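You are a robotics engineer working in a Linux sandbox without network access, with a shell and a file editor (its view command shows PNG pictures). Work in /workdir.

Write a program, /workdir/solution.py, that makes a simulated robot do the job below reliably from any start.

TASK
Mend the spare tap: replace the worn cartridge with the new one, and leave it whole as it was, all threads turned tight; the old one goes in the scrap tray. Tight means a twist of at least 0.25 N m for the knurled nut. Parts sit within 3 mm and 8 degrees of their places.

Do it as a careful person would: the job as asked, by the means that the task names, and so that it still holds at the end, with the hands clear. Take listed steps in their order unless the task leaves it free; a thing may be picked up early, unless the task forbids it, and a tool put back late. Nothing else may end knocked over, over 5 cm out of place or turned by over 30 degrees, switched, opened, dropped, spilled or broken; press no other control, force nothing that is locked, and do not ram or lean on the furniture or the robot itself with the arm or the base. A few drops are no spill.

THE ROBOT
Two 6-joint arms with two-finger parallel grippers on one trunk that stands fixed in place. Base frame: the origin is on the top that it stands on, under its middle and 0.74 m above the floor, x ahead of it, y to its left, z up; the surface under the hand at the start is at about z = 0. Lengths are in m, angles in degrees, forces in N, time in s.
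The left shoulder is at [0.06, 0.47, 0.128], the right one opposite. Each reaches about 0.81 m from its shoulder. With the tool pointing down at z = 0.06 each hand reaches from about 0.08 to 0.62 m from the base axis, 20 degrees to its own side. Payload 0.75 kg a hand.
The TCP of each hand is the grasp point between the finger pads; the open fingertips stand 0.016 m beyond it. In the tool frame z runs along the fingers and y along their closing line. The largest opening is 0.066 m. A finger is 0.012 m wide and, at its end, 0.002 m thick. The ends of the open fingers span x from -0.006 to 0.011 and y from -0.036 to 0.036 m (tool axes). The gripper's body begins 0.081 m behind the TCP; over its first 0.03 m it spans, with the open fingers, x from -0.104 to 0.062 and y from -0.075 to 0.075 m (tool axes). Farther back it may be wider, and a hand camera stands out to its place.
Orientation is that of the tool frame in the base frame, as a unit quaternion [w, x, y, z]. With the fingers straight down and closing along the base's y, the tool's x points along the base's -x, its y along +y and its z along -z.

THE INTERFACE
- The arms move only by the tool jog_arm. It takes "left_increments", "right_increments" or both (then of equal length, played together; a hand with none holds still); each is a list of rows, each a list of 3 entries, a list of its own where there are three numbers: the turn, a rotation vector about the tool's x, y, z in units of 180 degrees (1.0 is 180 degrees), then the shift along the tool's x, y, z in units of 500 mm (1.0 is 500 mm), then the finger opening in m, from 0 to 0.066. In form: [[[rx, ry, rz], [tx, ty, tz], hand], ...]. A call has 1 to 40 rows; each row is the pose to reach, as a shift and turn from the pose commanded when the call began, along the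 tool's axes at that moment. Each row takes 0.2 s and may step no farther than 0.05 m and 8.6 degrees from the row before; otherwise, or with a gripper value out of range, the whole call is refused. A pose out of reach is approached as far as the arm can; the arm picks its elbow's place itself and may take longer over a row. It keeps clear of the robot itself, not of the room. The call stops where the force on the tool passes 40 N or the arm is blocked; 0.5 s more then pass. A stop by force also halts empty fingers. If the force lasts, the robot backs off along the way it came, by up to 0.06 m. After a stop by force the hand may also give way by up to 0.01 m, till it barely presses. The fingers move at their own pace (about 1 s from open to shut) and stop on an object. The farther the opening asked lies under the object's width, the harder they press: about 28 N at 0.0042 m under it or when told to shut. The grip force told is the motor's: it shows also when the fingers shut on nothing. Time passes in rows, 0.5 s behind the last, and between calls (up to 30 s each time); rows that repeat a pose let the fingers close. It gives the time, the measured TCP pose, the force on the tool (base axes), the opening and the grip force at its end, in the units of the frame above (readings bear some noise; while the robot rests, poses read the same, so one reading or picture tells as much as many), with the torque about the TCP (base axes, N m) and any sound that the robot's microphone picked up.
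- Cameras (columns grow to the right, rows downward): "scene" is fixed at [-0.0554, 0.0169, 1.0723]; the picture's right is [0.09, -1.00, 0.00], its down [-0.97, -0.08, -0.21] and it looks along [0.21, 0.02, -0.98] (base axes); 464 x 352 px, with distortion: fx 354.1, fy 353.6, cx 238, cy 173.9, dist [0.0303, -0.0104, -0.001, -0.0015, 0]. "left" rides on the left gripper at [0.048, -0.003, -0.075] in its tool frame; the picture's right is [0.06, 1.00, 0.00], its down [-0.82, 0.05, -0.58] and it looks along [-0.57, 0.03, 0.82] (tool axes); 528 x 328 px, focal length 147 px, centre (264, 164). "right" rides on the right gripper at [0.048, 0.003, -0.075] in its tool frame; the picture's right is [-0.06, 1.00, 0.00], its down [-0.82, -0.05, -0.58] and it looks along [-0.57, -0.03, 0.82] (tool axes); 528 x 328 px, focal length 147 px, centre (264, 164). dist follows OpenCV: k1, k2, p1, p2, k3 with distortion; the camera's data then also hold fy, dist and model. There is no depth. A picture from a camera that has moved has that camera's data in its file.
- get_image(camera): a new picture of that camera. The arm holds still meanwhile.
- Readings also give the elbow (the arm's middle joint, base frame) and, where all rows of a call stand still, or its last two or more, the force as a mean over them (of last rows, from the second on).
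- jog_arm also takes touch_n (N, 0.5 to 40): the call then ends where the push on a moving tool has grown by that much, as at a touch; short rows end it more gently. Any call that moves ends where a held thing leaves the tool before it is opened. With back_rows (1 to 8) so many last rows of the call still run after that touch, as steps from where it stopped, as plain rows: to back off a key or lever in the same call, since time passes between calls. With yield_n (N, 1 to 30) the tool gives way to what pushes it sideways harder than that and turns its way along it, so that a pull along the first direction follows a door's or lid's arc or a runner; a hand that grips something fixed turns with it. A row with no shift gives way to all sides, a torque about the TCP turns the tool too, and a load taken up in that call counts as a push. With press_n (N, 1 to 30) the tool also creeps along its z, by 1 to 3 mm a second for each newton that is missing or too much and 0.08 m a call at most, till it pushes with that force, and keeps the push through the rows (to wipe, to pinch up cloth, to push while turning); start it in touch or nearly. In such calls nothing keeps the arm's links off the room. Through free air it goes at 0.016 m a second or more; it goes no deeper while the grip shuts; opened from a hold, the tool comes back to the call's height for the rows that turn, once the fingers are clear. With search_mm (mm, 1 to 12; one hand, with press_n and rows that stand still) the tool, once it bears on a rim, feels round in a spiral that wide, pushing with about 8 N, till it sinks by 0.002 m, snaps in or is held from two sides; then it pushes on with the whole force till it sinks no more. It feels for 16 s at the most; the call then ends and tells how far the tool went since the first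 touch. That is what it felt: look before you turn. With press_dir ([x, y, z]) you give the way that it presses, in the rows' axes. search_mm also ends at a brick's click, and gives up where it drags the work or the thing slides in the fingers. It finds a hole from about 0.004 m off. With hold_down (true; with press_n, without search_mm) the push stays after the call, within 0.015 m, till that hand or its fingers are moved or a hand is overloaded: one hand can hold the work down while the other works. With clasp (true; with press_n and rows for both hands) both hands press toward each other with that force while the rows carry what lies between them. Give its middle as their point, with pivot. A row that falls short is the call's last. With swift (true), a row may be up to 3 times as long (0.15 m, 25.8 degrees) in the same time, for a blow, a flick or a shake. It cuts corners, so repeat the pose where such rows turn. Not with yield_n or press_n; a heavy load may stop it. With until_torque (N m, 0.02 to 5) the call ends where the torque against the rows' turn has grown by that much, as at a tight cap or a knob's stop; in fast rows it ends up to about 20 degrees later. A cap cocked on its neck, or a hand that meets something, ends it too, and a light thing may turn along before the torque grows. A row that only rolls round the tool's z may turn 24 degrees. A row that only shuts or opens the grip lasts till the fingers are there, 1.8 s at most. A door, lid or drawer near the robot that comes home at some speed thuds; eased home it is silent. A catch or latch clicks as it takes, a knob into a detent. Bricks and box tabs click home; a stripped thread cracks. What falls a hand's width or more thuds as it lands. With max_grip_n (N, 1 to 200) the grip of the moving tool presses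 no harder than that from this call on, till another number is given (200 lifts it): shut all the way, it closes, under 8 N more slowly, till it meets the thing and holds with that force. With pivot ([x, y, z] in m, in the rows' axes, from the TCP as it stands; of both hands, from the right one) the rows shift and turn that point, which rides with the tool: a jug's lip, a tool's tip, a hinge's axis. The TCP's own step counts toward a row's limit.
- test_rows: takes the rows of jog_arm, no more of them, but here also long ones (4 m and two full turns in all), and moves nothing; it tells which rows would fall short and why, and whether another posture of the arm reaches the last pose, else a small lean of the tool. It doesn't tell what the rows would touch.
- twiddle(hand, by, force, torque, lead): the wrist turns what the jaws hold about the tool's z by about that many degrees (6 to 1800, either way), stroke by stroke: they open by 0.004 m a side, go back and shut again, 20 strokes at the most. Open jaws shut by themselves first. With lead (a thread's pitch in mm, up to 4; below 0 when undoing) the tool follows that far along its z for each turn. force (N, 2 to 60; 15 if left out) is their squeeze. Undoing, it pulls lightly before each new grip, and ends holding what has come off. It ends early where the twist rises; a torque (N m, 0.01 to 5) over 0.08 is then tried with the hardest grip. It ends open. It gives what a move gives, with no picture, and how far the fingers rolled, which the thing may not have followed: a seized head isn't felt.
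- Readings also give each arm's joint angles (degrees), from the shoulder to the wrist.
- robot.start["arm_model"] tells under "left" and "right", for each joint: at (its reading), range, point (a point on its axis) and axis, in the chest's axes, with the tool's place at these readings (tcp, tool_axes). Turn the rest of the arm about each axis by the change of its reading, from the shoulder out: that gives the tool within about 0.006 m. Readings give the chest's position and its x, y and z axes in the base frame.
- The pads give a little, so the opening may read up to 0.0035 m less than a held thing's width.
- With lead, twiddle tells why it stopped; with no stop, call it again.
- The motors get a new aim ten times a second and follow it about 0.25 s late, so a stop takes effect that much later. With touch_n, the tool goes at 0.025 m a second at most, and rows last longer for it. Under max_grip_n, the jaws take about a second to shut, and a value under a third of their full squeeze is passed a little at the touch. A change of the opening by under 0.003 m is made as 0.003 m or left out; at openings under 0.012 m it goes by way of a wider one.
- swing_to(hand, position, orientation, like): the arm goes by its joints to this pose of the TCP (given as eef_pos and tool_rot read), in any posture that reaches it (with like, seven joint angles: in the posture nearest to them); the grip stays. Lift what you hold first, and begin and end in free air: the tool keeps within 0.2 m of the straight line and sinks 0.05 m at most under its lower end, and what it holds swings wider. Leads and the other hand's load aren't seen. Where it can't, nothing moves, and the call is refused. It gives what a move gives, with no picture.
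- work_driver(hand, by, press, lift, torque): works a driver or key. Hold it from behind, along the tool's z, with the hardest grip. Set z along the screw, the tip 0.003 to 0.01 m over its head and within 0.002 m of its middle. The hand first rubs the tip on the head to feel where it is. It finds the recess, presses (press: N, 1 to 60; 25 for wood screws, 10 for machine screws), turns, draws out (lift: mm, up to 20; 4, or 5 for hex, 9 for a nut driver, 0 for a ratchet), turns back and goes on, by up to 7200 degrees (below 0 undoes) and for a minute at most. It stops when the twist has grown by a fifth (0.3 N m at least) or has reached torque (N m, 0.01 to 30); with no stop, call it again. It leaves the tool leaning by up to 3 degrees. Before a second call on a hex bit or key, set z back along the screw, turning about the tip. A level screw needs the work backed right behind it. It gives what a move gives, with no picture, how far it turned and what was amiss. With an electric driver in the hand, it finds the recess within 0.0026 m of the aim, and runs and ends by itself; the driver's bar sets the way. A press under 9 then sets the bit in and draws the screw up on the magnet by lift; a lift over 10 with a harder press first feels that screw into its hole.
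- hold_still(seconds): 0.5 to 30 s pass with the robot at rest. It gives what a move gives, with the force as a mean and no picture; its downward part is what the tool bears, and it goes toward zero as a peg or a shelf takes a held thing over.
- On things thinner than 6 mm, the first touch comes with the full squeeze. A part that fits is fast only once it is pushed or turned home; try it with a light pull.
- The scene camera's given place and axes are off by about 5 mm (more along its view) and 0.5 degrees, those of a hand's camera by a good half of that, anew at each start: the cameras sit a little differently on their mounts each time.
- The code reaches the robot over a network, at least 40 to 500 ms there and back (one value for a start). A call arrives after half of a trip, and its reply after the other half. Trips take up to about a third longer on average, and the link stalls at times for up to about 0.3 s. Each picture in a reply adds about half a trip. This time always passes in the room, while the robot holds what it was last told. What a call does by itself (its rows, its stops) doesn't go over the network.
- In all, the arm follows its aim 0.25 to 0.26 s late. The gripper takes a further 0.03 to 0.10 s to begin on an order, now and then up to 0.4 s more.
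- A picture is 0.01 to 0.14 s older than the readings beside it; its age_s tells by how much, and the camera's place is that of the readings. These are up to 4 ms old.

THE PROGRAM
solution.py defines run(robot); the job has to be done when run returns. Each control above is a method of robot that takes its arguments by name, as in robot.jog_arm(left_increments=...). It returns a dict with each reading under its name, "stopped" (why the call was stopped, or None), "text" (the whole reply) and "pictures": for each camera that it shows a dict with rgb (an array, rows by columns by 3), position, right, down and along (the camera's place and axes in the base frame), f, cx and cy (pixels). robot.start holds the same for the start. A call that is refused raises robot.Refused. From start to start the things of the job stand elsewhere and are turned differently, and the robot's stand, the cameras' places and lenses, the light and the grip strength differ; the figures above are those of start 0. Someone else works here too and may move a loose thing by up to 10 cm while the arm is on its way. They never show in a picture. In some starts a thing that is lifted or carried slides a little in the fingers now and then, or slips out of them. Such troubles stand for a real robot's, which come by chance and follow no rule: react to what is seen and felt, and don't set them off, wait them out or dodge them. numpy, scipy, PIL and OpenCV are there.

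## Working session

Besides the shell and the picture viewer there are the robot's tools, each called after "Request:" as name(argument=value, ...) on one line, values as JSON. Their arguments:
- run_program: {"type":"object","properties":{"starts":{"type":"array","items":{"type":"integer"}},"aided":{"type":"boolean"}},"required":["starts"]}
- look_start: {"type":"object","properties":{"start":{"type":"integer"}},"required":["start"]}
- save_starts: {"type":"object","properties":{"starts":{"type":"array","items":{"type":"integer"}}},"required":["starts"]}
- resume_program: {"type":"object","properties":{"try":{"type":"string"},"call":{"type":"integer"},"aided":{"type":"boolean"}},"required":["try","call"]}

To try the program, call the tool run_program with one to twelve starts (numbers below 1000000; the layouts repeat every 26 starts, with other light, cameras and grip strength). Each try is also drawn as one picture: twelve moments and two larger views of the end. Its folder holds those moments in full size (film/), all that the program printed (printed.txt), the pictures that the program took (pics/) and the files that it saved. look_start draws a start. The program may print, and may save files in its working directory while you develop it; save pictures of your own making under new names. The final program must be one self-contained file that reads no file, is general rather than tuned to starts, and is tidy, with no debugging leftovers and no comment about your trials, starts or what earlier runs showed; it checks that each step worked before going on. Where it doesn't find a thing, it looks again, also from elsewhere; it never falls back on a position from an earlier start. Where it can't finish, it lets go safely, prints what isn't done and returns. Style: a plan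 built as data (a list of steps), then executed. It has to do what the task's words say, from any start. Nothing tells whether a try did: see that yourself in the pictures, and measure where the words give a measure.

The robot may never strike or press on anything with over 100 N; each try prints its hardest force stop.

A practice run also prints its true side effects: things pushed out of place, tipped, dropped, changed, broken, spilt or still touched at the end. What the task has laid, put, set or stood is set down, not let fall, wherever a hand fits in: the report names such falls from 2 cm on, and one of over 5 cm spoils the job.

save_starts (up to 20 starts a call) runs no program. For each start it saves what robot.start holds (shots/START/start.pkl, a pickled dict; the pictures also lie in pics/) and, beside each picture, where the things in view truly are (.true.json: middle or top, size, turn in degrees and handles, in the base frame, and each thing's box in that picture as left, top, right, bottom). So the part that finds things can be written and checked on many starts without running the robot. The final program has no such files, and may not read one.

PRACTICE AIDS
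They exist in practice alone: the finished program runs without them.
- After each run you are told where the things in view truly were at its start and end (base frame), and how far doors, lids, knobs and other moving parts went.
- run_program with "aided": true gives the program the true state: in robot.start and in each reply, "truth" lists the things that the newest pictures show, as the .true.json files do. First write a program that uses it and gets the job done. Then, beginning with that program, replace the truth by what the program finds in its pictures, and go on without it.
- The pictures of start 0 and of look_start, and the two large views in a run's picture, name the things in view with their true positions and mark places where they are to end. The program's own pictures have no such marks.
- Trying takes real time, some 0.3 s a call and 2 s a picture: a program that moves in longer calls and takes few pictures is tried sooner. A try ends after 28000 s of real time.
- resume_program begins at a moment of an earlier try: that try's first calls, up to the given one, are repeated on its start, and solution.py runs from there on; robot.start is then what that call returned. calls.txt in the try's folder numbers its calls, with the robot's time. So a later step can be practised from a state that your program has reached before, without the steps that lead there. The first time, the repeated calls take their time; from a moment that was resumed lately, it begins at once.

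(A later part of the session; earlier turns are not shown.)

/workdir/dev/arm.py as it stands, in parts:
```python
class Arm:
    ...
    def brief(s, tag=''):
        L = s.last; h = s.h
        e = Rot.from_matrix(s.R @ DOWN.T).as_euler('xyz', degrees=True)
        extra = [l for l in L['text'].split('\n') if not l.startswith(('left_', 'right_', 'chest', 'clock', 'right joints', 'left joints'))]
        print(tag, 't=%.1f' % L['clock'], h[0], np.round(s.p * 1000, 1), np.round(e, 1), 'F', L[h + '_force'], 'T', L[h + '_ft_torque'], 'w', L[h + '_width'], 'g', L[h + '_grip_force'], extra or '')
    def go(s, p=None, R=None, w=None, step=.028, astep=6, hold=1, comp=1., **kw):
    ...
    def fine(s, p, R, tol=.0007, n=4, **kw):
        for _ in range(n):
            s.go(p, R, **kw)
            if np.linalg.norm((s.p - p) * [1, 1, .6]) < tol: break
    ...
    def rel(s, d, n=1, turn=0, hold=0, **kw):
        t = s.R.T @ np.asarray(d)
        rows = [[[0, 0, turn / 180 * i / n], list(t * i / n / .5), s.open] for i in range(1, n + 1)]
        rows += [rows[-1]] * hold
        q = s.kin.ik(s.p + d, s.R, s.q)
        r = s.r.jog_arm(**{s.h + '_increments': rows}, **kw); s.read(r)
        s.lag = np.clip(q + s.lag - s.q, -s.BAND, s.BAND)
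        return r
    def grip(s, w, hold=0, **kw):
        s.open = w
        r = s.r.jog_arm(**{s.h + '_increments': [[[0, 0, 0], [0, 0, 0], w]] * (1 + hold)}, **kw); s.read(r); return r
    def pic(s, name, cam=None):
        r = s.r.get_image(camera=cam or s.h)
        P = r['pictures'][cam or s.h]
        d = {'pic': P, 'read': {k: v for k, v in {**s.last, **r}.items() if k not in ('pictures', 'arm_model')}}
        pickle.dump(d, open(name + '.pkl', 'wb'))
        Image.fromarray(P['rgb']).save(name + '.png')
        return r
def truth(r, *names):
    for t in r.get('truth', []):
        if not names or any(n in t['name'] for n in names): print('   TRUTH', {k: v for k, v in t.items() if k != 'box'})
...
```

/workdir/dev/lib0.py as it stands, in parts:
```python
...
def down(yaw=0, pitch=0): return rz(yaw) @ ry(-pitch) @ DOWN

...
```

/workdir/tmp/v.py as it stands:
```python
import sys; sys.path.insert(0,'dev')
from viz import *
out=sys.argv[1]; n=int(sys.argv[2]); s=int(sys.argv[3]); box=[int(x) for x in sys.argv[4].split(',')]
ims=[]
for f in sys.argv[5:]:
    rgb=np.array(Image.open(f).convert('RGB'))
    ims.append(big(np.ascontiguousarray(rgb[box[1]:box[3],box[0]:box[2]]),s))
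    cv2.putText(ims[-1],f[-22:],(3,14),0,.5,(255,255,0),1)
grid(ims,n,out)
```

Request:
resume_program(try="013_start0", call=174, aided=true)

```text
start 0: the program ran to its end; ended at 361 s after 35 calls; force stops 0; side effects: none; picture: runs/014_start0/film.png
truly, at the start (base frame, m): spare tap middle [0.225, -0.034, 0.067], turned -106.0 degrees; new cartridge middle [0.124, 0.138, 0.041], turned -79.0 degrees; mixer handle middle [0.224, -0.034, 0.177], turned -106.0 degrees; dome cover middle [0.254, -0.043, 0.139], turned -106.0 degrees; scrap tray top [0.131, -0.227, 0.004], turned -89.0 degrees; scrap tray middle [0.131, -0.227, 0.013], turned -89.0 degrees; leaflet middle [0.457, 0.027, 0.133], turned -86.0 degrees; parts tray middle [0.157, 0.206, 0.006], turned -79.0 degrees
truly, at the end (base frame, m): spare tap middle [0.227, -0.036, 0.067], turned -106.0 degrees; new cartridge middle [0.124, 0.138, 0.041], turned -79.0 degrees; thrust washer middle [0.255, -0.043, 0.143], turned -105.0 degrees; limiter ring middle [0.239, -0.33, 0.004], turned -106.0 degrees; mixer handle middle [0.272, -0.157, 0.012], turned -104.0 degrees; knurled nut middle [0.318, -0.319, 0.013], turned 113.0 degrees; dome cover middle [0.304, -0.238, 0.024], turned -103.0 degrees; worn cartridge middle [0.254, -0.043, 0.144], turned -105.0 degrees; scrap tray top [0.131, -0.227, 0.004], turned -89.0 degrees; leaflet middle [0.457, 0.027, 0.133], turned -86.0 degrees; scrap tray middle [0.131, -0.227, 0.013], turned -89.0 degrees; parts tray middle [0.157, 0.206, 0.006], turned -79.0 degrees
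 the force on the tool changed by as much as was asked; the commanded pose now lies on the row's line, as far along as the tool got"]
   TRUTH {'name': 'knurled nut', 'centre': [0.32, -0.318, 0.013], 'size': [0.046, 0.046, 0.025], 'yaw': 112.0, 'tilt': 0, 'foot_top_z': [0.0, 0.025]}
 t=329.1 r [ 313.4 -320.    17.4] [ -0.5   0.2 -16.2] F [0.9, -0.6, -1.1] T [0.14, -0.14, -0.04] w 0.046 g 27.6 ['stops so far: 1, the hardest at 47 N']
   TRUTH {'name': 'knurled nut', 'centre': [0.318, -0.319, 0.013], 'size': [0.046, 0.046, 0.025], 'yaw': 113.0, 'tilt': 0, 'foot_top_z': [0.0, 0.025]}
   TRUTH {'name': 'knurled nut', 'centre': [0.318, -0.319, 0.013], 'size': [0.046, 0.046, 0.025], 'yaw': 113.0, 'tilt': 0, 'foot_top_z': [0.0, 0.025]}
   TRUTH {'name': 'spare tap', 'centre': [0.227, -0.036, 0.067], 'size': [0.15, 0.179, 0.133], 'yaw': -106.0, 'tilt': 0, 'foot_top_z': [0.0, 0.133]}
   TRUTH {'name': 'new cartridge', 'centre': [0.124, 0.138, 0.041], 'size': [0.03, 0.032, 0.074], 'yaw': -79.0, 'tilt': 0, 'foot_top_z': [0.004, 0.078]}
   TRUTH {'name': 'thrust washer', 'centre': [0.255, -0.043, 0.143], 'size': [0.032, 0.032, 0.004], 'yaw': -105.0, 'tilt': 0, 'foot_top_z': [0.141, 0.145]}
   TRUTH {'name': 'limiter ring', 'centre': [0.239, -0.33, 0.004], 'size': [0.028, 0.028, 0.008], 'yaw': -106.0, 'tilt': 0, 'foot_top_z': [0.0, 0.008]}
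   TRUTH {'name': 'mixer handle', 'centre': [0.272, -0.157, 0.012], 'size': [0.038, 0.099, 0.024], 'yaw': -104.0, 'tilt': 0, 'foot_top_z': [0.0, 0.024]}
   TRUTH {'name': 'knurled nut', 'centre': [0.318, -0.319, 0.013], 'size': [0.046, 0.046, 0.025], 'yaw': 113.0, 'tilt': 0, 'foot_top_z': [0.0, 0.025]}
   TRUTH {'name': 'dome cover', 'centre': [0.304, -0.238, 0.024], 'size': [0.053, 0.053, 0.047], 'yaw': -103.0, 'tilt': 0, 'foot_top_z': [0.0, 0.047]}
   TRUTH {'name': 'worn cartridge', 'centre': [0.254, -0.043, 0.144], 'size': [0.03, 0.032, 0.074], 'yaw': -105.0, 'tilt': 0, 'foot_top_z': [0.107, 0.181]}
   TRUTH {'name': 'scrap tray', 'top': [0.131, -0.227, 0.004], 'size': [0.104, 0.124], 'yaw': -89.0}
   TRUTH {'name': 'leaflet', 'centre': [0.457, 0.027, 0.133], 'size': [0.42, 0.193, 0.265], 'yaw': -86.0, 'tilt': 0, 'foot_top_z': [0.0, 0.265]}
   TRUTH {'name': 'scrap tray', 'centre': [0.131, -0.227, 0.013], 'size': [0.11, 0.13, 0.025], 'yaw': -89.0, 'tilt': 0, 'foot_top_z': [0.0, 0.025]}
   TRUTH {'name': 'parts tray', 'centre': [0.157, 0.206, 0.006], 'size': [0.2, 0.17, 0.012], 'yaw': -79.0, 'tilt': 0, 'foot_top_z': [0.0, 0.012]}
```

```bash
cd /workdir && sed "s/\['stops so far[^]]*\]//" runs/014_start0/printed.txt | cut -c1-200; python tmp/v.py tmp/a.png 3 3 170,30,360,210 runs/014_start0/f0.png runs/014_start0/f1_[12].png runs/014_start0/f[345678].png
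```

```text
 t=309.9 r [252.7 -45.8 147.4] [ -0.9   0.3 -17.1] F [0.4, -1.3, -0.7] T [0.07, -0.04, 0.0] w 0.0603 g 0.0 
grip t=311.8 r [252.2 -46.7 147.5] [ -1.    0.5 -17. ] F [-1.4, -2.6, 0.0] T [0.1, -0.05, 0.01] w 0.046 g 27.7 
   TRUTH {'name': 'knurled nut', 'centre': [0.256, -0.044, 0.142], 'size': [0.046, 0.046, 0.025], 'yaw': 109.0, 'tilt': 0, 'foot_top_z': [0.129, 0.154]}
lift t=314.1 r [251.5 -47.5 160.9] [ -1.7   0.6 -17. ] F [-1.3, -2.0, -3.8] T [0.1, -0.01, -0.01] w 0.046 g 27.9 
   TRUTH {'name': 'spare tap', 'centre': [0.227, -0.036, 0.067], 'size': [0.15, 0.179, 0.133], 'yaw': -106.0, 'tilt': 0, 'foot_top_z': [0.0, 0.133]}
   TRUTH {'name': 'limiter ring', 'centre': [0.239, -0.33, 0.004], 'size': [0.028, 0.028, 0.008], 'yaw': -106.0, 'tilt': 0, 'foot_top_z': [0.0, 0.008]}
   TRUTH {'name': 'knurled nut', 'centre': [0.255, -0.045, 0.155], 'size': [0.046, 0.046, 0.025], 'yaw': 109.0, 'tilt': 1, 'foot_top_z': [0.142, 0.168]}
   TRUTH {'name': 'worn cartridge', 'centre': [0.254, -0.043, 0.144], 'size': [0.03, 0.032, 0.074], 'yaw': -105.0, 'tilt': 0, 'foot_top_z': [0.107, 0.181]}
lift t=316.4 r [251.3 -48.  179.4] [ -1.9   0.6 -17. ] F [-0.2, -0.5, -3.3] T [0.07, -0.02, 0.0] w 0.046 g 28.4 
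   TRUTH {'name': 'spare tap', 'centre': [0.227, -0.036, 0.067], 'size': [0.15, 0.179, 0.133], 'yaw': -106.0, 'tilt': 0, 'foot_top_z': [0.0, 0.133]}
   TRUTH {'name': 'limiter ring', 'centre': [0.239, -0.33, 0.004], 'size': [0.028, 0.028, 0.008], 'yaw': -106.0, 'tilt': 0, 'foot_top_z': [0.0, 0.008]}
   TRUTH {'name': 'knurled nut', 'centre': [0.255, -0.045, 0.174], 'size': [0.046, 0.046, 0.025], 'yaw': 109.0, 'tilt': 1, 'foot_top_z': [0.16, 0.187]}
   TRUTH {'name': 'worn cartridge', 'centre': [0.254, -0.043, 0.144], 'size': [0.03, 0.032, 0.074], 'yaw': -105.0, 'tilt': 0, 'foot_top_z': [0.107, 0.181]}
lift t=318.7 r [251.5 -47.7 205.1] [ -1.7   0.6 -17. ] F [-0.3, -1.7, -3.9] T [0.09, -0.01, -0.01] w 0.046 g 27.6 
   TRUTH {'name': 'spare tap', 'centre': [0.227, -0.036, 0.067], 'size': [0.15, 0.179, 0.133], 'yaw': -106.0, 'tilt': 0, 'foot_top_z': [0.0, 0.133]}
   TRUTH {'name': 'limiter ring', 'centre': [0.239, -0.33, 0.004], 'size': [0.028, 0.028, 0.008], 'yaw': -106.0, 'tilt': 0, 'foot_top_z': [0.0, 0.008]}
   TRUTH {'name': 'knurled nut', 'centre': [0.255, -0.045, 0.199], 'size': [0.046, 0.046, 0.025], 'yaw': 109.0, 'tilt': 1, 'foot_top_z': [0.186, 0.212]}
   TRUTH {'name': 'worn cartridge', 'centre': [0.254, -0.043, 0.144], 'size': [0.03, 0.032, 0.074], 'yaw': -105.0, 'tilt': 0, 'foot_top_z': [0.107, 0.181]}
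 t=325.0 r [ 316.6 -320.2   43.5] [  0.6  -0.4 -16.3] F [0.2, -2.0, -0.6] T [0.05, -0.04, 0.02] w 0.046 g 28.1 
touch t=327.4 r [ 315.8 -318.7   17. ] [  0.2  -0.3 -16.4] F [1.2, 1.0, -0.2] T [0.17, -0.15, 0.0] w 0.046 g 27.8 
   TRUTH {'name': 'knurled nut', 'centre': [0.32, -0.318, 0.013], 'size': [0.046, 0.046, 0.025], 'yaw': 112.0, 'tilt': 0, 'foot_top_z': [0.0, 0.025]}
 t=329.1 r [ 313.4 -320.    17.4] [ -0.5   0.2 -16.2] F [0.9, -0.6, -1.1] T [0.14, -0.14, -0.04] w 0.046 g 27.6 
   TRUTH {'name': 'knurled nut', 'centre': [0.318, -0.319, 0.013], 'size': [0.046, 0.046, 0.025], 'yaw': 113.0, 'tilt': 0, 'foot_top_z': [0.0, 0.025]}
   TRUTH {'name': 'knurled nut', 'centre': [0.318, -0.319, 0.013], 'size': [0.046, 0.046, 0.025], 'yaw': 113.0, 'tilt': 0, 'foot_top_z': [0.0, 0.025]}
   TRUTH {'name': 'spare tap', 'centre': [0.227, -0.036, 0.067], 'size': [0.15, 0.179, 0.133], 'yaw': -106.0, 'tilt': 0, 'foot_top_z': [0.0, 0.133]}
   TRUTH {'name': 'new cartridge', 'centre': [0.124, 0.138, 0.041], 'size': [0.03, 0.032, 0.074], 'yaw': -79.0, 'tilt': 0, 'foot_top_z': [0.004, 0.078]}
   TRUTH {'name': 'thrust washer', 'centre': [0.255, -0.043, 0.143], 'size': [0.032, 0.032, 0.004], 'yaw': -105.0, 'tilt': 0, 'foot_top_z': [0.141, 0.145]}
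   TRUTH {'name': 'limiter ring', 'centre': [0.239, -0.33, 0.004], 'size': [0.028, 0.028, 0.008], 'yaw': -106.0, 'tilt': 0, 'foot_top_z': [0.0, 0.008]}
   TRUTH {'name': 'mixer handle', 'centre': [0.272, -0.157, 0.012], 'size': [0.038, 0.099, 0.024], 'yaw': -104.0, 'tilt': 0, 'foot_top_z': [0.0, 0.024]}
   TRUTH {'name': 'knurled nut', 'centre': [0.318, -0.319, 0.013], 'size': [0.046, 0.046, 0.025], 'yaw': 113.0, 'tilt': 0, 'foot_top_z': [0.0, 0.025]}
   TRUTH {'name': 'dome cover', 'centre': [0.304, -0.238, 0.024], 'size': [0.053, 0.053, 0.047], 'yaw': -103.0, 'tilt': 0, 'foot_top_z': [0.0, 0.047]}
   TRUTH {'name': 'worn cartridge', 'centre': [0.254, -0.043, 0.144], 'size': [0.03, 0.032, 0.074], 'yaw': -105.0, 'tilt': 0, 'foot_top_z': [0.107, 0.181]}
   TRUTH {'name': 'scrap tray', 'top': [0.131, -0.227, 0.004], 'size': [0.104, 0.124], 'yaw': -89.0}
   TRUTH {'name': 'leaflet', 'centre': [0.457, 0.027, 0.133], 'size': [0.42, 0.193, 0.265], 'yaw': -86.0, 'tilt': 0, 'foot_top_z': [0.0, 0.265]}
   TRUTH {'name': 'scrap tray', 'centre': [0.131, -0.227, 0.013], 'size': [0.11, 0.13, 0.025], 'yaw': -89.0, 'tilt': 0, 'foot_top_z': [0.0, 0.025]}
   TRUTH {'name': 'parts tray', 'centre': [0.157, 0.206, 0.006], 'size': [0.2, 0.17, 0.012], 'yaw': -79.0, 'tilt': 0, 'foot_top_z': [0.0, 0.012]}
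```

View /workdir/tmp/a.png

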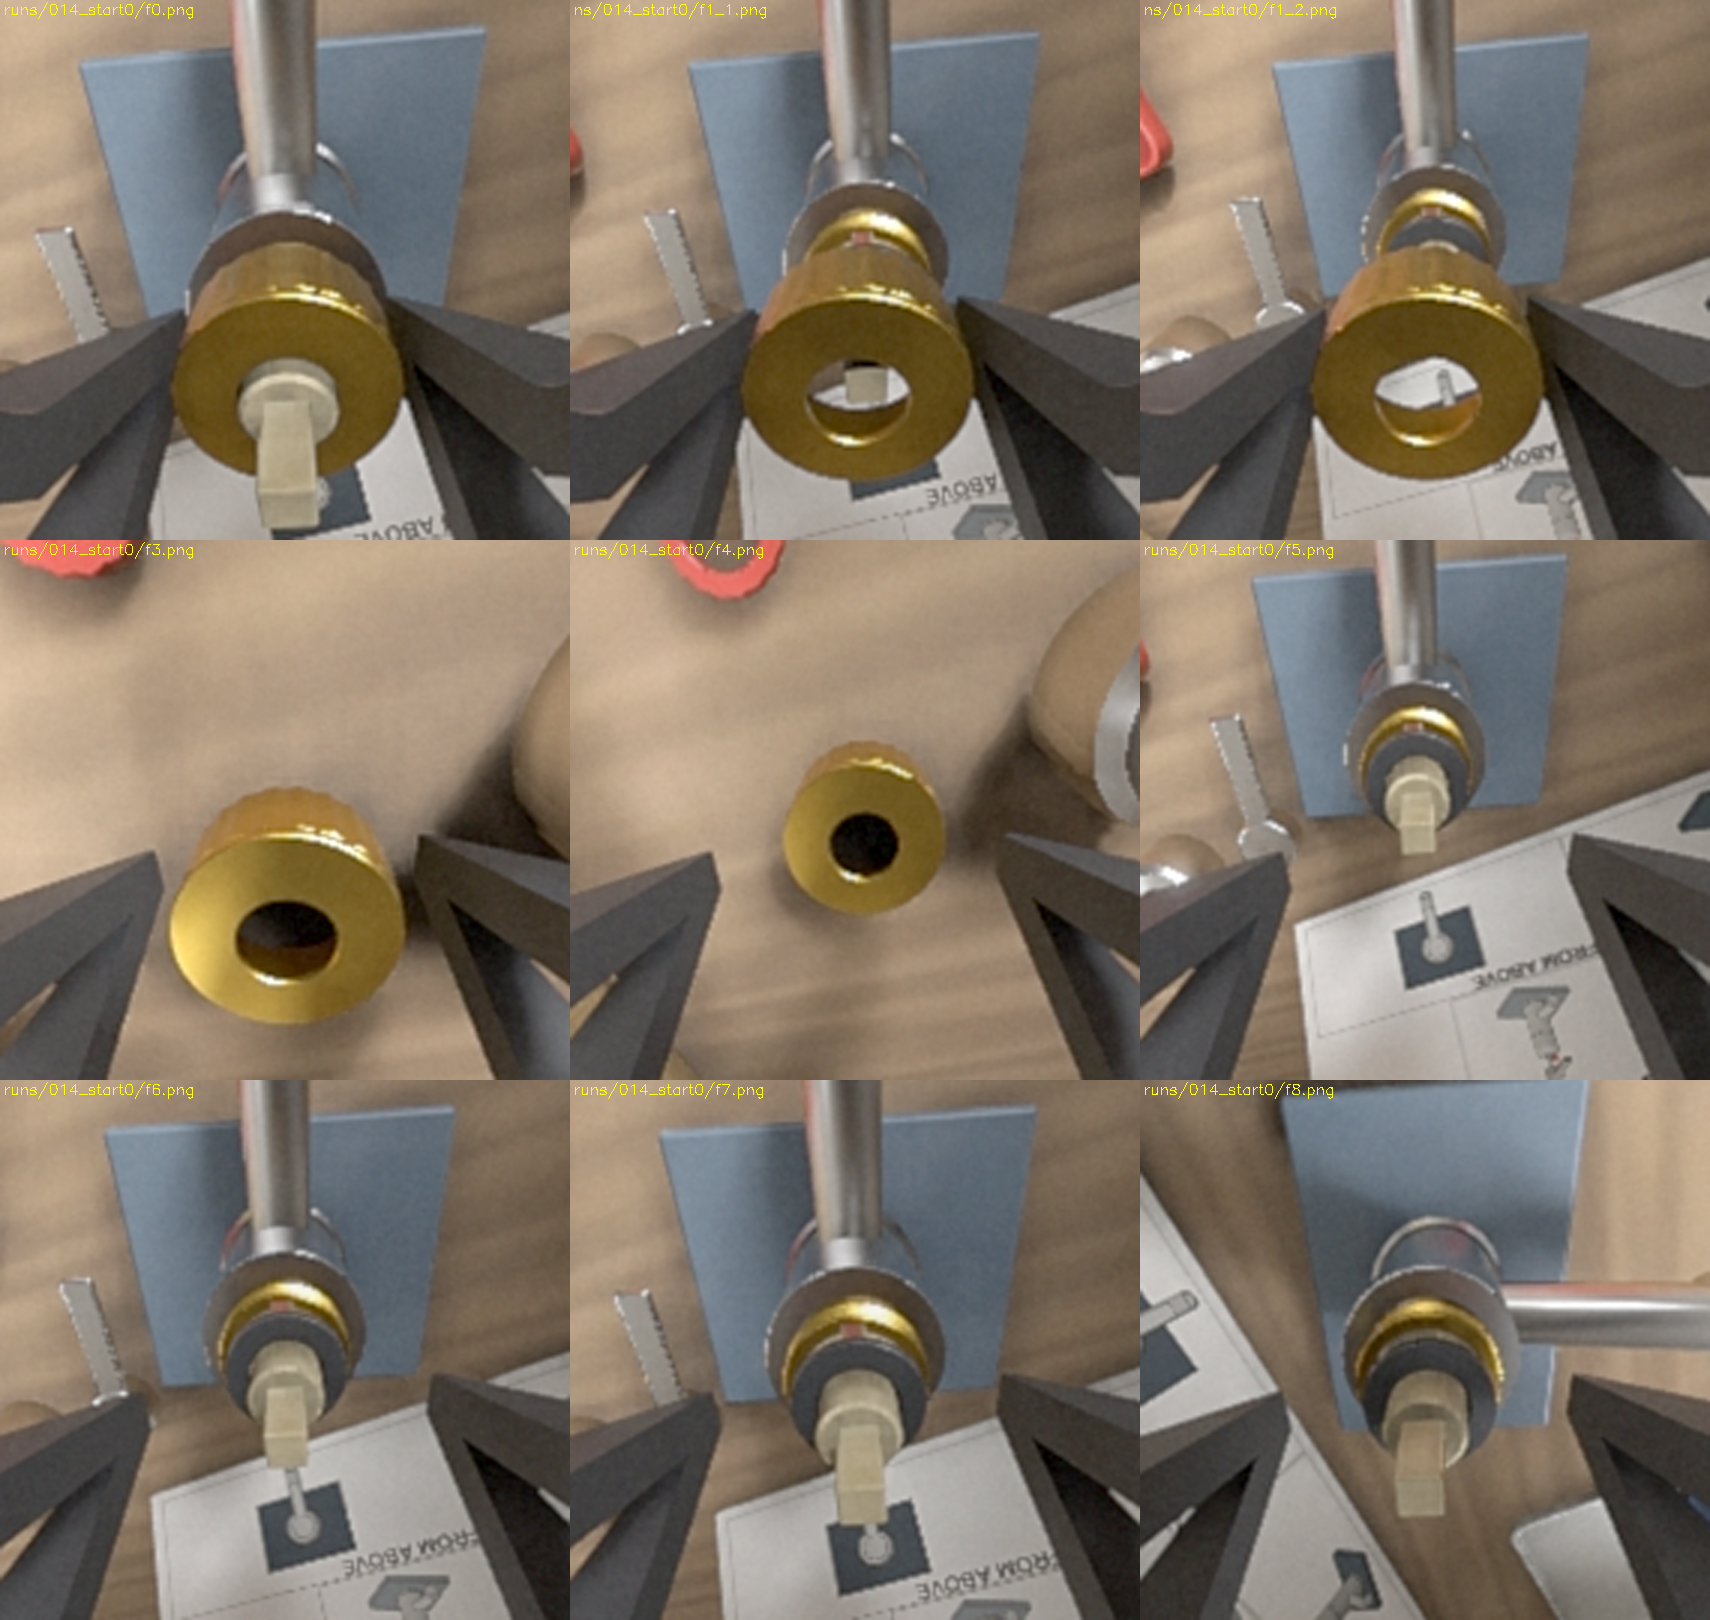

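```bash
cd /workdir && tail -1 runs/014_start0/calls.txt; cat > dev/e11.py <<'E'
def run(robot):
    a = Arm(robot, 'right')
    ax = np.array([0.2515, -0.046, 0])
    R = down(-16)
    a.fine(ax + [0, 0, .175], R, comp=0, w=.046)
    a.go(ax + [0, 0, .16], R, comp=0); a.fine(ax + [0, 0, .157], R, comp=0); a.brief(); r = a.pic('g0')
    a.grip(0, max_grip_n=12); a.brief('grip'); r = a.pic('g1'); truth(r, 'washer')
    for k in range(3):
        a.rel([0, 0, .02], n=4); a.brief('lift'); r = a.pic('g2_%d' % k); truth(r, 'tap', 'washer', 'worn')
    spot = np.array([.16, -.36, 0])
    a.go(spot + [0, 0, .22], R, comp=0); a.go(spot + [0, 0, .04], R, comp=0); a.brief()
    a.go(spot + [0, 0, .005], R, step=.005, touch_n=4, comp=0); a.brief('touch'); r = a.pic('g3'); truth(r, 'washer')
    a.grip(.045); a.brief(); r = a.pic('g4'); truth(r, 'washer')
    a.go(spot + [0, 0, .06], R, w=.045, comp=0); r = a.pic('g5'); truth(r, 'washer')
    a.go(spot + [0, 0, .22], R, w=.046, comp=0)
    a.go(ax + [0, 0, .21], R, comp=0); r = a.pic('g6')
    a.fine(ax + [0, 0, .185], R, comp=0); r = a.pic('g7')
    a.go(ax + [0, 0, .17], R, comp=0); a.fine(ax + [0, 0, .166], R, comp=0); a.brief(); r = a.pic('g8')
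    a.grip(0, max_grip_n=200); a.brief('grip'); r = a.pic('g9'); truth(r, 'worn')
    for k in range(4):
        a.rel([0, 0, .015], n=4); a.brief('lift'); r = a.pic('h0_%d' % k); truth(r, 'tap', 'worn')
    spot = np.array([.128, -.228, 0])
    a.go(spot + [0, 0, .22], R, comp=0); r = a.pic('h1'); a.go(spot + [0, 0, .085], R, comp=0); a.brief()
    a.go(spot + [0, 0, .05], R, step=.005, touch_n=4, comp=0); a.brief('touch'); r = a.pic('h2'); truth(r, 'worn')
    a.grip(.04); a.brief(); r = a.pic('h3'); truth(r, 'worn')
    a.go(spot + [0, 0, .12], R, w=.045, comp=0); r = a.pic('h4'); truth(r, 'worn')
    a.go(spot + [0, 0, .22], R, w=.066, comp=0)
    a.go(ax + [0, 0, .21], R, comp=0); r = a.pic('h5')
    a.fine(ax + [0, 0, .18], R, comp=0); r = a.pic('h6')
    a.fine(ax + [.02, -.006, .16], R, comp=0); r = a.pic('h7')
    a.go(ax + [0, 0, .165], down(74), comp=0); r = a.pic('h8')
    a.go(ax + [0, 0, .21], down(74), comp=0)
    a.go(ax + [0, 0, .21], R, comp=0)
E
cat dev/lib0.py dev/kin.py dev/arm.py dev/e11.py > solution.py
```

```text
209 361.1 s jog_arm
```

Request:
resume_program(try="014_start0", call=209, aided=true)

```text
start 0: the program ran to its end; ended at 462 s after 76 calls; force stops 0; side effects: none; picture: runs/015_start0/film.png
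truly, at the start (base frame, m): spare tap middle [0.225, -0.034, 0.067], turned -106.0 degrees; new cartridge middle [0.124, 0.138, 0.041], turned -79.0 degrees; mixer handle middle [0.224, -0.034, 0.177], turned -106.0 degrees; dome cover middle [0.254, -0.043, 0.139], turned -106.0 degrees; scrap tray top [0.131, -0.227, 0.004], turned -89.0 degrees; scrap tray middle [0.131, -0.227, 0.013], turned -89.0 degrees; leaflet middle [0.457, 0.027, 0.133], turned -86.0 degrees; parts tray middle [0.157, 0.206, 0.006], turned -79.0 degrees
truly, at the end (base frame, m): spare tap middle [0.227, -0.036, 0.067], turned -106.0 degrees; new cartridge middle [0.124, 0.138, 0.041], turned -79.0 degrees; thrust washer middle [0.166, -0.358, 0.002], turned -104.0 degrees; limiter ring middle [0.239, -0.33, 0.004], turned -106.0 degrees; mixer handle middle [0.272, -0.157, 0.012], turned -104.0 degrees; knurled nut middle [0.318, -0.319, 0.013], turned 113.0 degrees; dome cover middle [0.304, -0.238, 0.024], turned -103.0 degrees; worn cartridge middle [0.134, -0.225, 0.041], turned -102.0 degrees; scrap tray top [0.131, -0.227, 0.004], turned -89.0 degrees; leaflet middle [0.457, 0.027, 0.133], turned -86.0 degrees; scrap tray middle [0.131, -0.227, 0.013], turned -89.0 degrees; parts tray middle [0.157, 0.206, 0.006], turned -79.0 degrees
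oot_top_z': [0.123, 0.198]}
lift t=417.3 r [250.4 -45.7 195.4] [  0.1   0.4 -15.9] F [-1.8, -3.0, -2.0] T [0.05, -0.03, -0.02] w 0.0169 g 28.0 ['stops so far: 1, the hardest at 47 N']
   TRUTH {'name': 'spare tap', 'centre': [0.227, -0.036, 0.067], 'size': [0.15, 0.179, 0.133], 'yaw': -106.0, 'tilt': 0, 'foot_top_z': [0.0, 0.133]}
   TRUTH {'name': 'worn cartridge', 'centre': [0.255, -0.043, 0.172], 'size': [0.03, 0.032, 0.074], 'yaw': -103.0, 'tilt': 0, 'foot_top_z': [0.135, 0.209]}
lift t=419.5 r [250.6 -45.9 212.9] [  0.3   0.3 -15.7] F [-1.8, -4.1, -3.4] T [0.11, 0.0, 0.03] w 0.0169 g 28.0 ['stops so far: 1, the hardest at 47 N']
   TRUTH {'name': 'spare tap', 'centre': [0.227, -0.036, 0.067], 'size': [0.15, 0.179, 0.133], 'yaw': -106.0, 'tilt': 0, 'foot_top_z': [0.0, 0.133]}
   TRUTH {'name': 'worn cartridge', 'centre': [0.255, -0.043, 0.189], 'size': [0.03, 0.032, 0.074], 'yaw': -103.0, 'tilt': 0, 'foot_top_z': [0.152, 0.226]}
lift t=421.7 r [250.5 -46.4 228.5] [  0.6   0.2 -15.7] F [-1.8, -6.0, -3.0] T [0.1, -0.01, -0.01] w 0.0169 g 27.6 ['stops so far: 1, the hardest at 47 N']
   TRUTH {'name': 'spare tap', 'centre': [0.227, -0.036, 0.067], 'size': [0.15, 0.179, 0.133], 'yaw': -106.0, 'tilt': 0, 'foot_top_z': [0.0, 0.133]}
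   TRUTH {'name': 'worn cartridge', 'centre': [0.255, -0.043, 0.205], 'size': [0.03, 0.032, 0.074], 'yaw': -104.0, 'tilt': 0, 'foot_top_z': [0.168, 0.242]}
 t=427.5 r [ 128.8 -227.4   90. ] [  0.7  -0.1 -16.2] F [0.1, 1.0, 2.2] T [-0.09, 0.04, -0.01] w 0.0169 g 27.9 ['stops so far: 1, the hardest at 47 N']
touch t=429.9 r [ 128.3 -228.4   64.1] [  0.2  -0.1 -15.9] F [-0.2, 0.7, 2.1] T [0.17, -0.08, 0.0] w 0.0169 g 28.5 ['stops so far: 1, the hardest at 47 N', "stopped in row 8 (right hand): the force on the tool changed by as much as was asked; the commanded pose now lies on the row's line, as far along as the tool got"]
   TRUTH {'name': 'worn cartridge', 'centre': [0.134, -0.225, 0.041], 'size': [0.03, 0.032, 0.074], 'yaw': -102.0, 'tilt': 0, 'foot_top_z': [0.004, 0.078]}
 t=431.9 r [ 128.1 -229.    64.4] [ -0.1  -0.  -15.9] F [0.4, 1.0, -0.8] T [0.07, -0.01, -0.02] w 0.0398 g 0.0 ['stops so far: 1, the hardest at 47 N']
   TRUTH {'name': 'worn cartridge', 'centre': [0.134, -0.225, 0.041], 'size': [0.03, 0.032, 0.074], 'yaw': -102.0, 'tilt': 0, 'foot_top_z': [0.004, 0.078]}
   TRUTH {'name': 'worn cartridge', 'centre': [0.134, -0.225, 0.041], 'size': [0.03, 0.032, 0.074], 'yaw': -102.0, 'tilt': 0, 'foot_top_z': [0.004, 0.078]}
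```

```bash
cd /workdir && sed "s/\['stops so far[^]]*\]//" runs/015_start0/printed.txt | cut -c1-200; python tmp/v.py tmp/a.png 4 2 150,10,380,230 runs/015_start0/g[013579].png runs/015_start0/h0_[13].png runs/015_start0/h[4678].png
```

```text
 t=372.6 r [252.1 -45.2 158.1] [ -0.1  -0.1 -15.7] F [-2.2, -4.1, -1.8] T [0.13, 0.01, -0.01] w 0.046 g 0.1 
grip t=375.1 r [253.1 -45.9 158.2] [ -0.1  -0.1 -15.7] F [-1.4, -3.8, 0.3] T [-0.02, -0.03, -0.05] w 0.032 g 10.3 
   TRUTH {'name': 'thrust washer', 'centre': [0.256, -0.043, 0.143], 'size': [0.032, 0.032, 0.004], 'yaw': -106.0, 'tilt': 0, 'foot_top_z': [0.141, 0.145]}
lift t=377.3 r [253.2 -45.7 174.4] [ -0.5  -0.1 -15.9] F [-1.7, -3.9, -2.7] T [0.07, -0.07, -0.02] w 0.032 g 9.9 
   TRUTH {'name': 'spare tap', 'centre': [0.227, -0.036, 0.067], 'size': [0.15, 0.179, 0.133], 'yaw': -106.0, 'tilt': 0, 'foot_top_z': [0.0, 0.133]}
   TRUTH {'name': 'thrust washer', 'centre': [0.256, -0.043, 0.16], 'size': [0.032, 0.032, 0.004], 'yaw': -106.0, 'tilt': 0, 'foot_top_z': [0.157, 0.162]}
   TRUTH {'name': 'worn cartridge', 'centre': [0.255, -0.043, 0.144], 'size': [0.03, 0.032, 0.074], 'yaw': -103.0, 'tilt': 0, 'foot_top_z': [0.107, 0.181]}
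lift t=379.5 r [253.2 -45.8 193.9] [ -0.5   0.1 -15.7] F [-2.1, -4.0, -1.6] T [0.06, -0.06, -0.03] w 0.032 g 10.3 
   TRUTH {'name': 'spare tap', 'centre': [0.227, -0.036, 0.067], 'size': [0.15, 0.179, 0.133], 'yaw': -106.0, 'tilt': 0, 'foot_top_z': [0.0, 0.133]}
   TRUTH {'name': 'thrust washer', 'centre': [0.256, -0.043, 0.179], 'size': [0.032, 0.032, 0.004], 'yaw': -106.0, 'tilt': 1, 'foot_top_z': [0.177, 0.181]}
   TRUTH {'name': 'worn cartridge', 'centre': [0.255, -0.043, 0.144], 'size': [0.03, 0.032, 0.074], 'yaw': -103.0, 'tilt': 0, 'foot_top_z': [0.107, 0.181]}
lift t=381.7 r [253.  -46.1 217.1] [ -0.1  -0.1 -15.7] F [-2.6, -5.1, -3.2] T [0.04, -0.06, -0.01] w 0.032 g 10.3 
   TRUTH {'name': 'spare tap', 'centre': [0.227, -0.036, 0.067], 'size': [0.15, 0.179, 0.133], 'yaw': -106.0, 'tilt': 0, 'foot_top_z': [0.0, 0.133]}
   TRUTH {'name': 'thrust washer', 'centre': [0.256, -0.043, 0.202], 'size': [0.032, 0.032, 0.004], 'yaw': -106.0, 'tilt': 0, 'foot_top_z': [0.2, 0.204]}
   TRUTH {'name': 'worn cartridge', 'centre': [0.255, -0.043, 0.144], 'size': [0.03, 0.032, 0.074], 'yaw': -103.0, 'tilt': 0, 'foot_top_z': [0.107, 0.181]}
 t=387.8 r [ 159.9 -359.9   72.2] [  0.7  -0.  -16.2] F [0.0, -0.4, 1.3] T [-0.05, 0.0, 0.03] w 0.032 g 9.9 ["right hand out of reach, approached as far as the arm can: row 6 (row 6: the arm would mee
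touch t=388.9 r [ 159.7 -359.9   71.7] [  0.7  -0.  -16.2] F [1.1, 0.3, 1.8] T [-0.08, 0.05, 0.02] w 0.032 g 10.6 ["right hand out of reach, approached as far as the arm can: row 1 (row 1: the arm wou
   TRUTH {'name': 'thrust washer', 'centre': [0.166, -0.36, 0.057], 'size': [0.032, 0.032, 0.004], 'yaw': -105.0, 'tilt': 0, 'foot_top_z': [0.055, 0.059]}
 t=390.7 r [ 159.5 -360.1   71.4] [  0.6  -0.  -15.9] F [0.3, 0.7, 1.5] T [-0.03, -0.01, 0.04] w 0.045 g 0.1 
   TRUTH {'name': 'thrust washer', 'centre': [0.166, -0.358, 0.002], 'size': [0.032, 0.032, 0.004], 'yaw': -104.0, 'tilt': 0, 'foot_top_z': [0.0, 0.004]}
   TRUTH {'name': 'thrust washer', 'centre': [0.166, -0.358, 0.002], 'size': [0.032, 0.032, 0.004], 'yaw': -104.0, 'tilt': 0, 'foot_top_z': [0.0, 0.004]}
 t=410.9 r [250.4 -46.2 167.4] [  0.1   0.  -16. ] F [-1.9, -4.3, -2.2] T [0.1, -0.07, 0.0] w 0.045 g 0.0 
grip t=413.0 r [250.5 -45.8 169.6] [  0.2   0.3 -15.9] F [-3.2, -5.3, -0.4] T [0.12, -0.03, 0.02] w 0.0169 g 27.7 
   TRUTH {'name': 'worn cartridge', 'centre': [0.255, -0.043, 0.146], 'size': [0.03, 0.032, 0.074], 'yaw': -103.0, 'tilt': 0, 'foot_top_z': [0.109, 0.183]}
lift t=415.1 r [250.4 -46.  184.3] [ -0.    0.3 -15.9] F [-2.9, -4.5, -2.3] T [0.12, -0.05, -0.03] w 0.0169 g 27.9 
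   TRUTH {'name': 'spare tap', 'centre': [0.227, -0.036, 0.067], 'size': [0.15, 0.179, 0.133], 'yaw': -106.0, 'tilt': 0, 'foot_top_z': [0.0, 0.133]}
   TRUTH {'name': 'worn cartridge', 'centre': [0.255, -0.043, 0.16], 'size': [0.03, 0.032, 0.074], 'yaw': -103.0, 'tilt': 0, 'foot_top_z': [0.123, 0.198]}
lift t=417.3 r [250.4 -45.7 195.4] [  0.1   0.4 -15.9] F [-1.8, -3.0, -2.0] T [0.05, -0.03, -0.02] w 0.0169 g 28.0 
   TRUTH {'name': 'spare tap', 'centre': [0.227, -0.036, 0.067], 'size': [0.15, 0.179, 0.133], 'yaw': -106.0, 'tilt': 0, 'foot_top_z': [0.0, 0.133]}
   TRUTH {'name': 'worn cartridge', 'centre': [0.255, -0.043, 0.172], 'size': [0.03, 0.032, 0.074], 'yaw': -103.0, 'tilt': 0, 'foot_top_z': [0.135, 0.209]}
lift t=419.5 r [250.6 -45.9 212.9] [  0.3   0.3 -15.7] F [-1.8, -4.1, -3.4] T [0.11, 0.0, 0.03] w 0.0169 g 28.0 
   TRUTH {'name': 'spare tap', 'centre': [0.227, -0.036, 0.067], 'size': [0.15, 0.179, 0.133], 'yaw': -106.0, 'tilt': 0, 'foot_top_z': [0.0, 0.133]}
   TRUTH {'name': 'worn cartridge', 'centre': [0.255, -0.043, 0.189], 'size': [0.03, 0.032, 0.074], 'yaw': -103.0, 'tilt': 0, 'foot_top_z': [0.152, 0.226]}
lift t=421.7 r [250.5 -46.4 228.5] [  0.6   0.2 -15.7] F [-1.8, -6.0, -3.0] T [0.1, -0.01, -0.01] w 0.0169 g 27.6 
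   TRUTH {'name': 'spare tap', 'centre': [0.227, -0.036, 0.067], 'size': [0.15, 0.179, 0.133], 'yaw': -106.0, 'tilt': 0, 'foot_top_z': [0.0, 0.133]}
   TRUTH {'name': 'worn cartridge', 'centre': [0.255, -0.043, 0.205], 'size': [0.03, 0.032, 0.074], 'yaw': -104.0, 'tilt': 0, 'foot_top_z': [0.168, 0.242]}
 t=427.5 r [ 128.8 -227.4   90. ] [  0.7  -0.1 -16.2] F [0.1, 1.0, 2.2] T [-0.09, 0.04, -0.01] w 0.0169 g 27.9 
touch t=429.9 r [ 128.3 -228.4   64.1] [  0.2  -0.1 -15.9] F [-0.2, 0.7, 2.1] T [0.17, -0.08, 0.0] w 0.0169 g 28.5 
   TRUTH {'name': 'worn cartridge', 'centre': [0.134, -0.225, 0.041], 'size': [0.03, 0.032, 0.074], 'yaw': -102.0, 'tilt': 0, 'foot_top_z': [0.004, 0.078]}
 t=431.9 r [ 128.1 -229.    64.4] [ -0.1  -0.  -15.9] F [0.4, 1.0, -0.8] T [0.07, -0.01, -0.02] w 0.0398 g 0.0 
   TRUTH {'name': 'worn cartridge', 'centre': [0.134, -0.225, 0.041], 'size': [0.03, 0.032, 0.074], 'yaw': -102.0, 'tilt': 0, 'foot_top_z': [0.004, 0.078]}
   TRUTH {'name': 'worn cartridge', 'centre': [0.134, -0.225, 0.041], 'size': [0.03, 0.032, 0.074], 'yaw': -102.0, 'tilt': 0, 'foot_top_z': [0.004, 0.078]}
```

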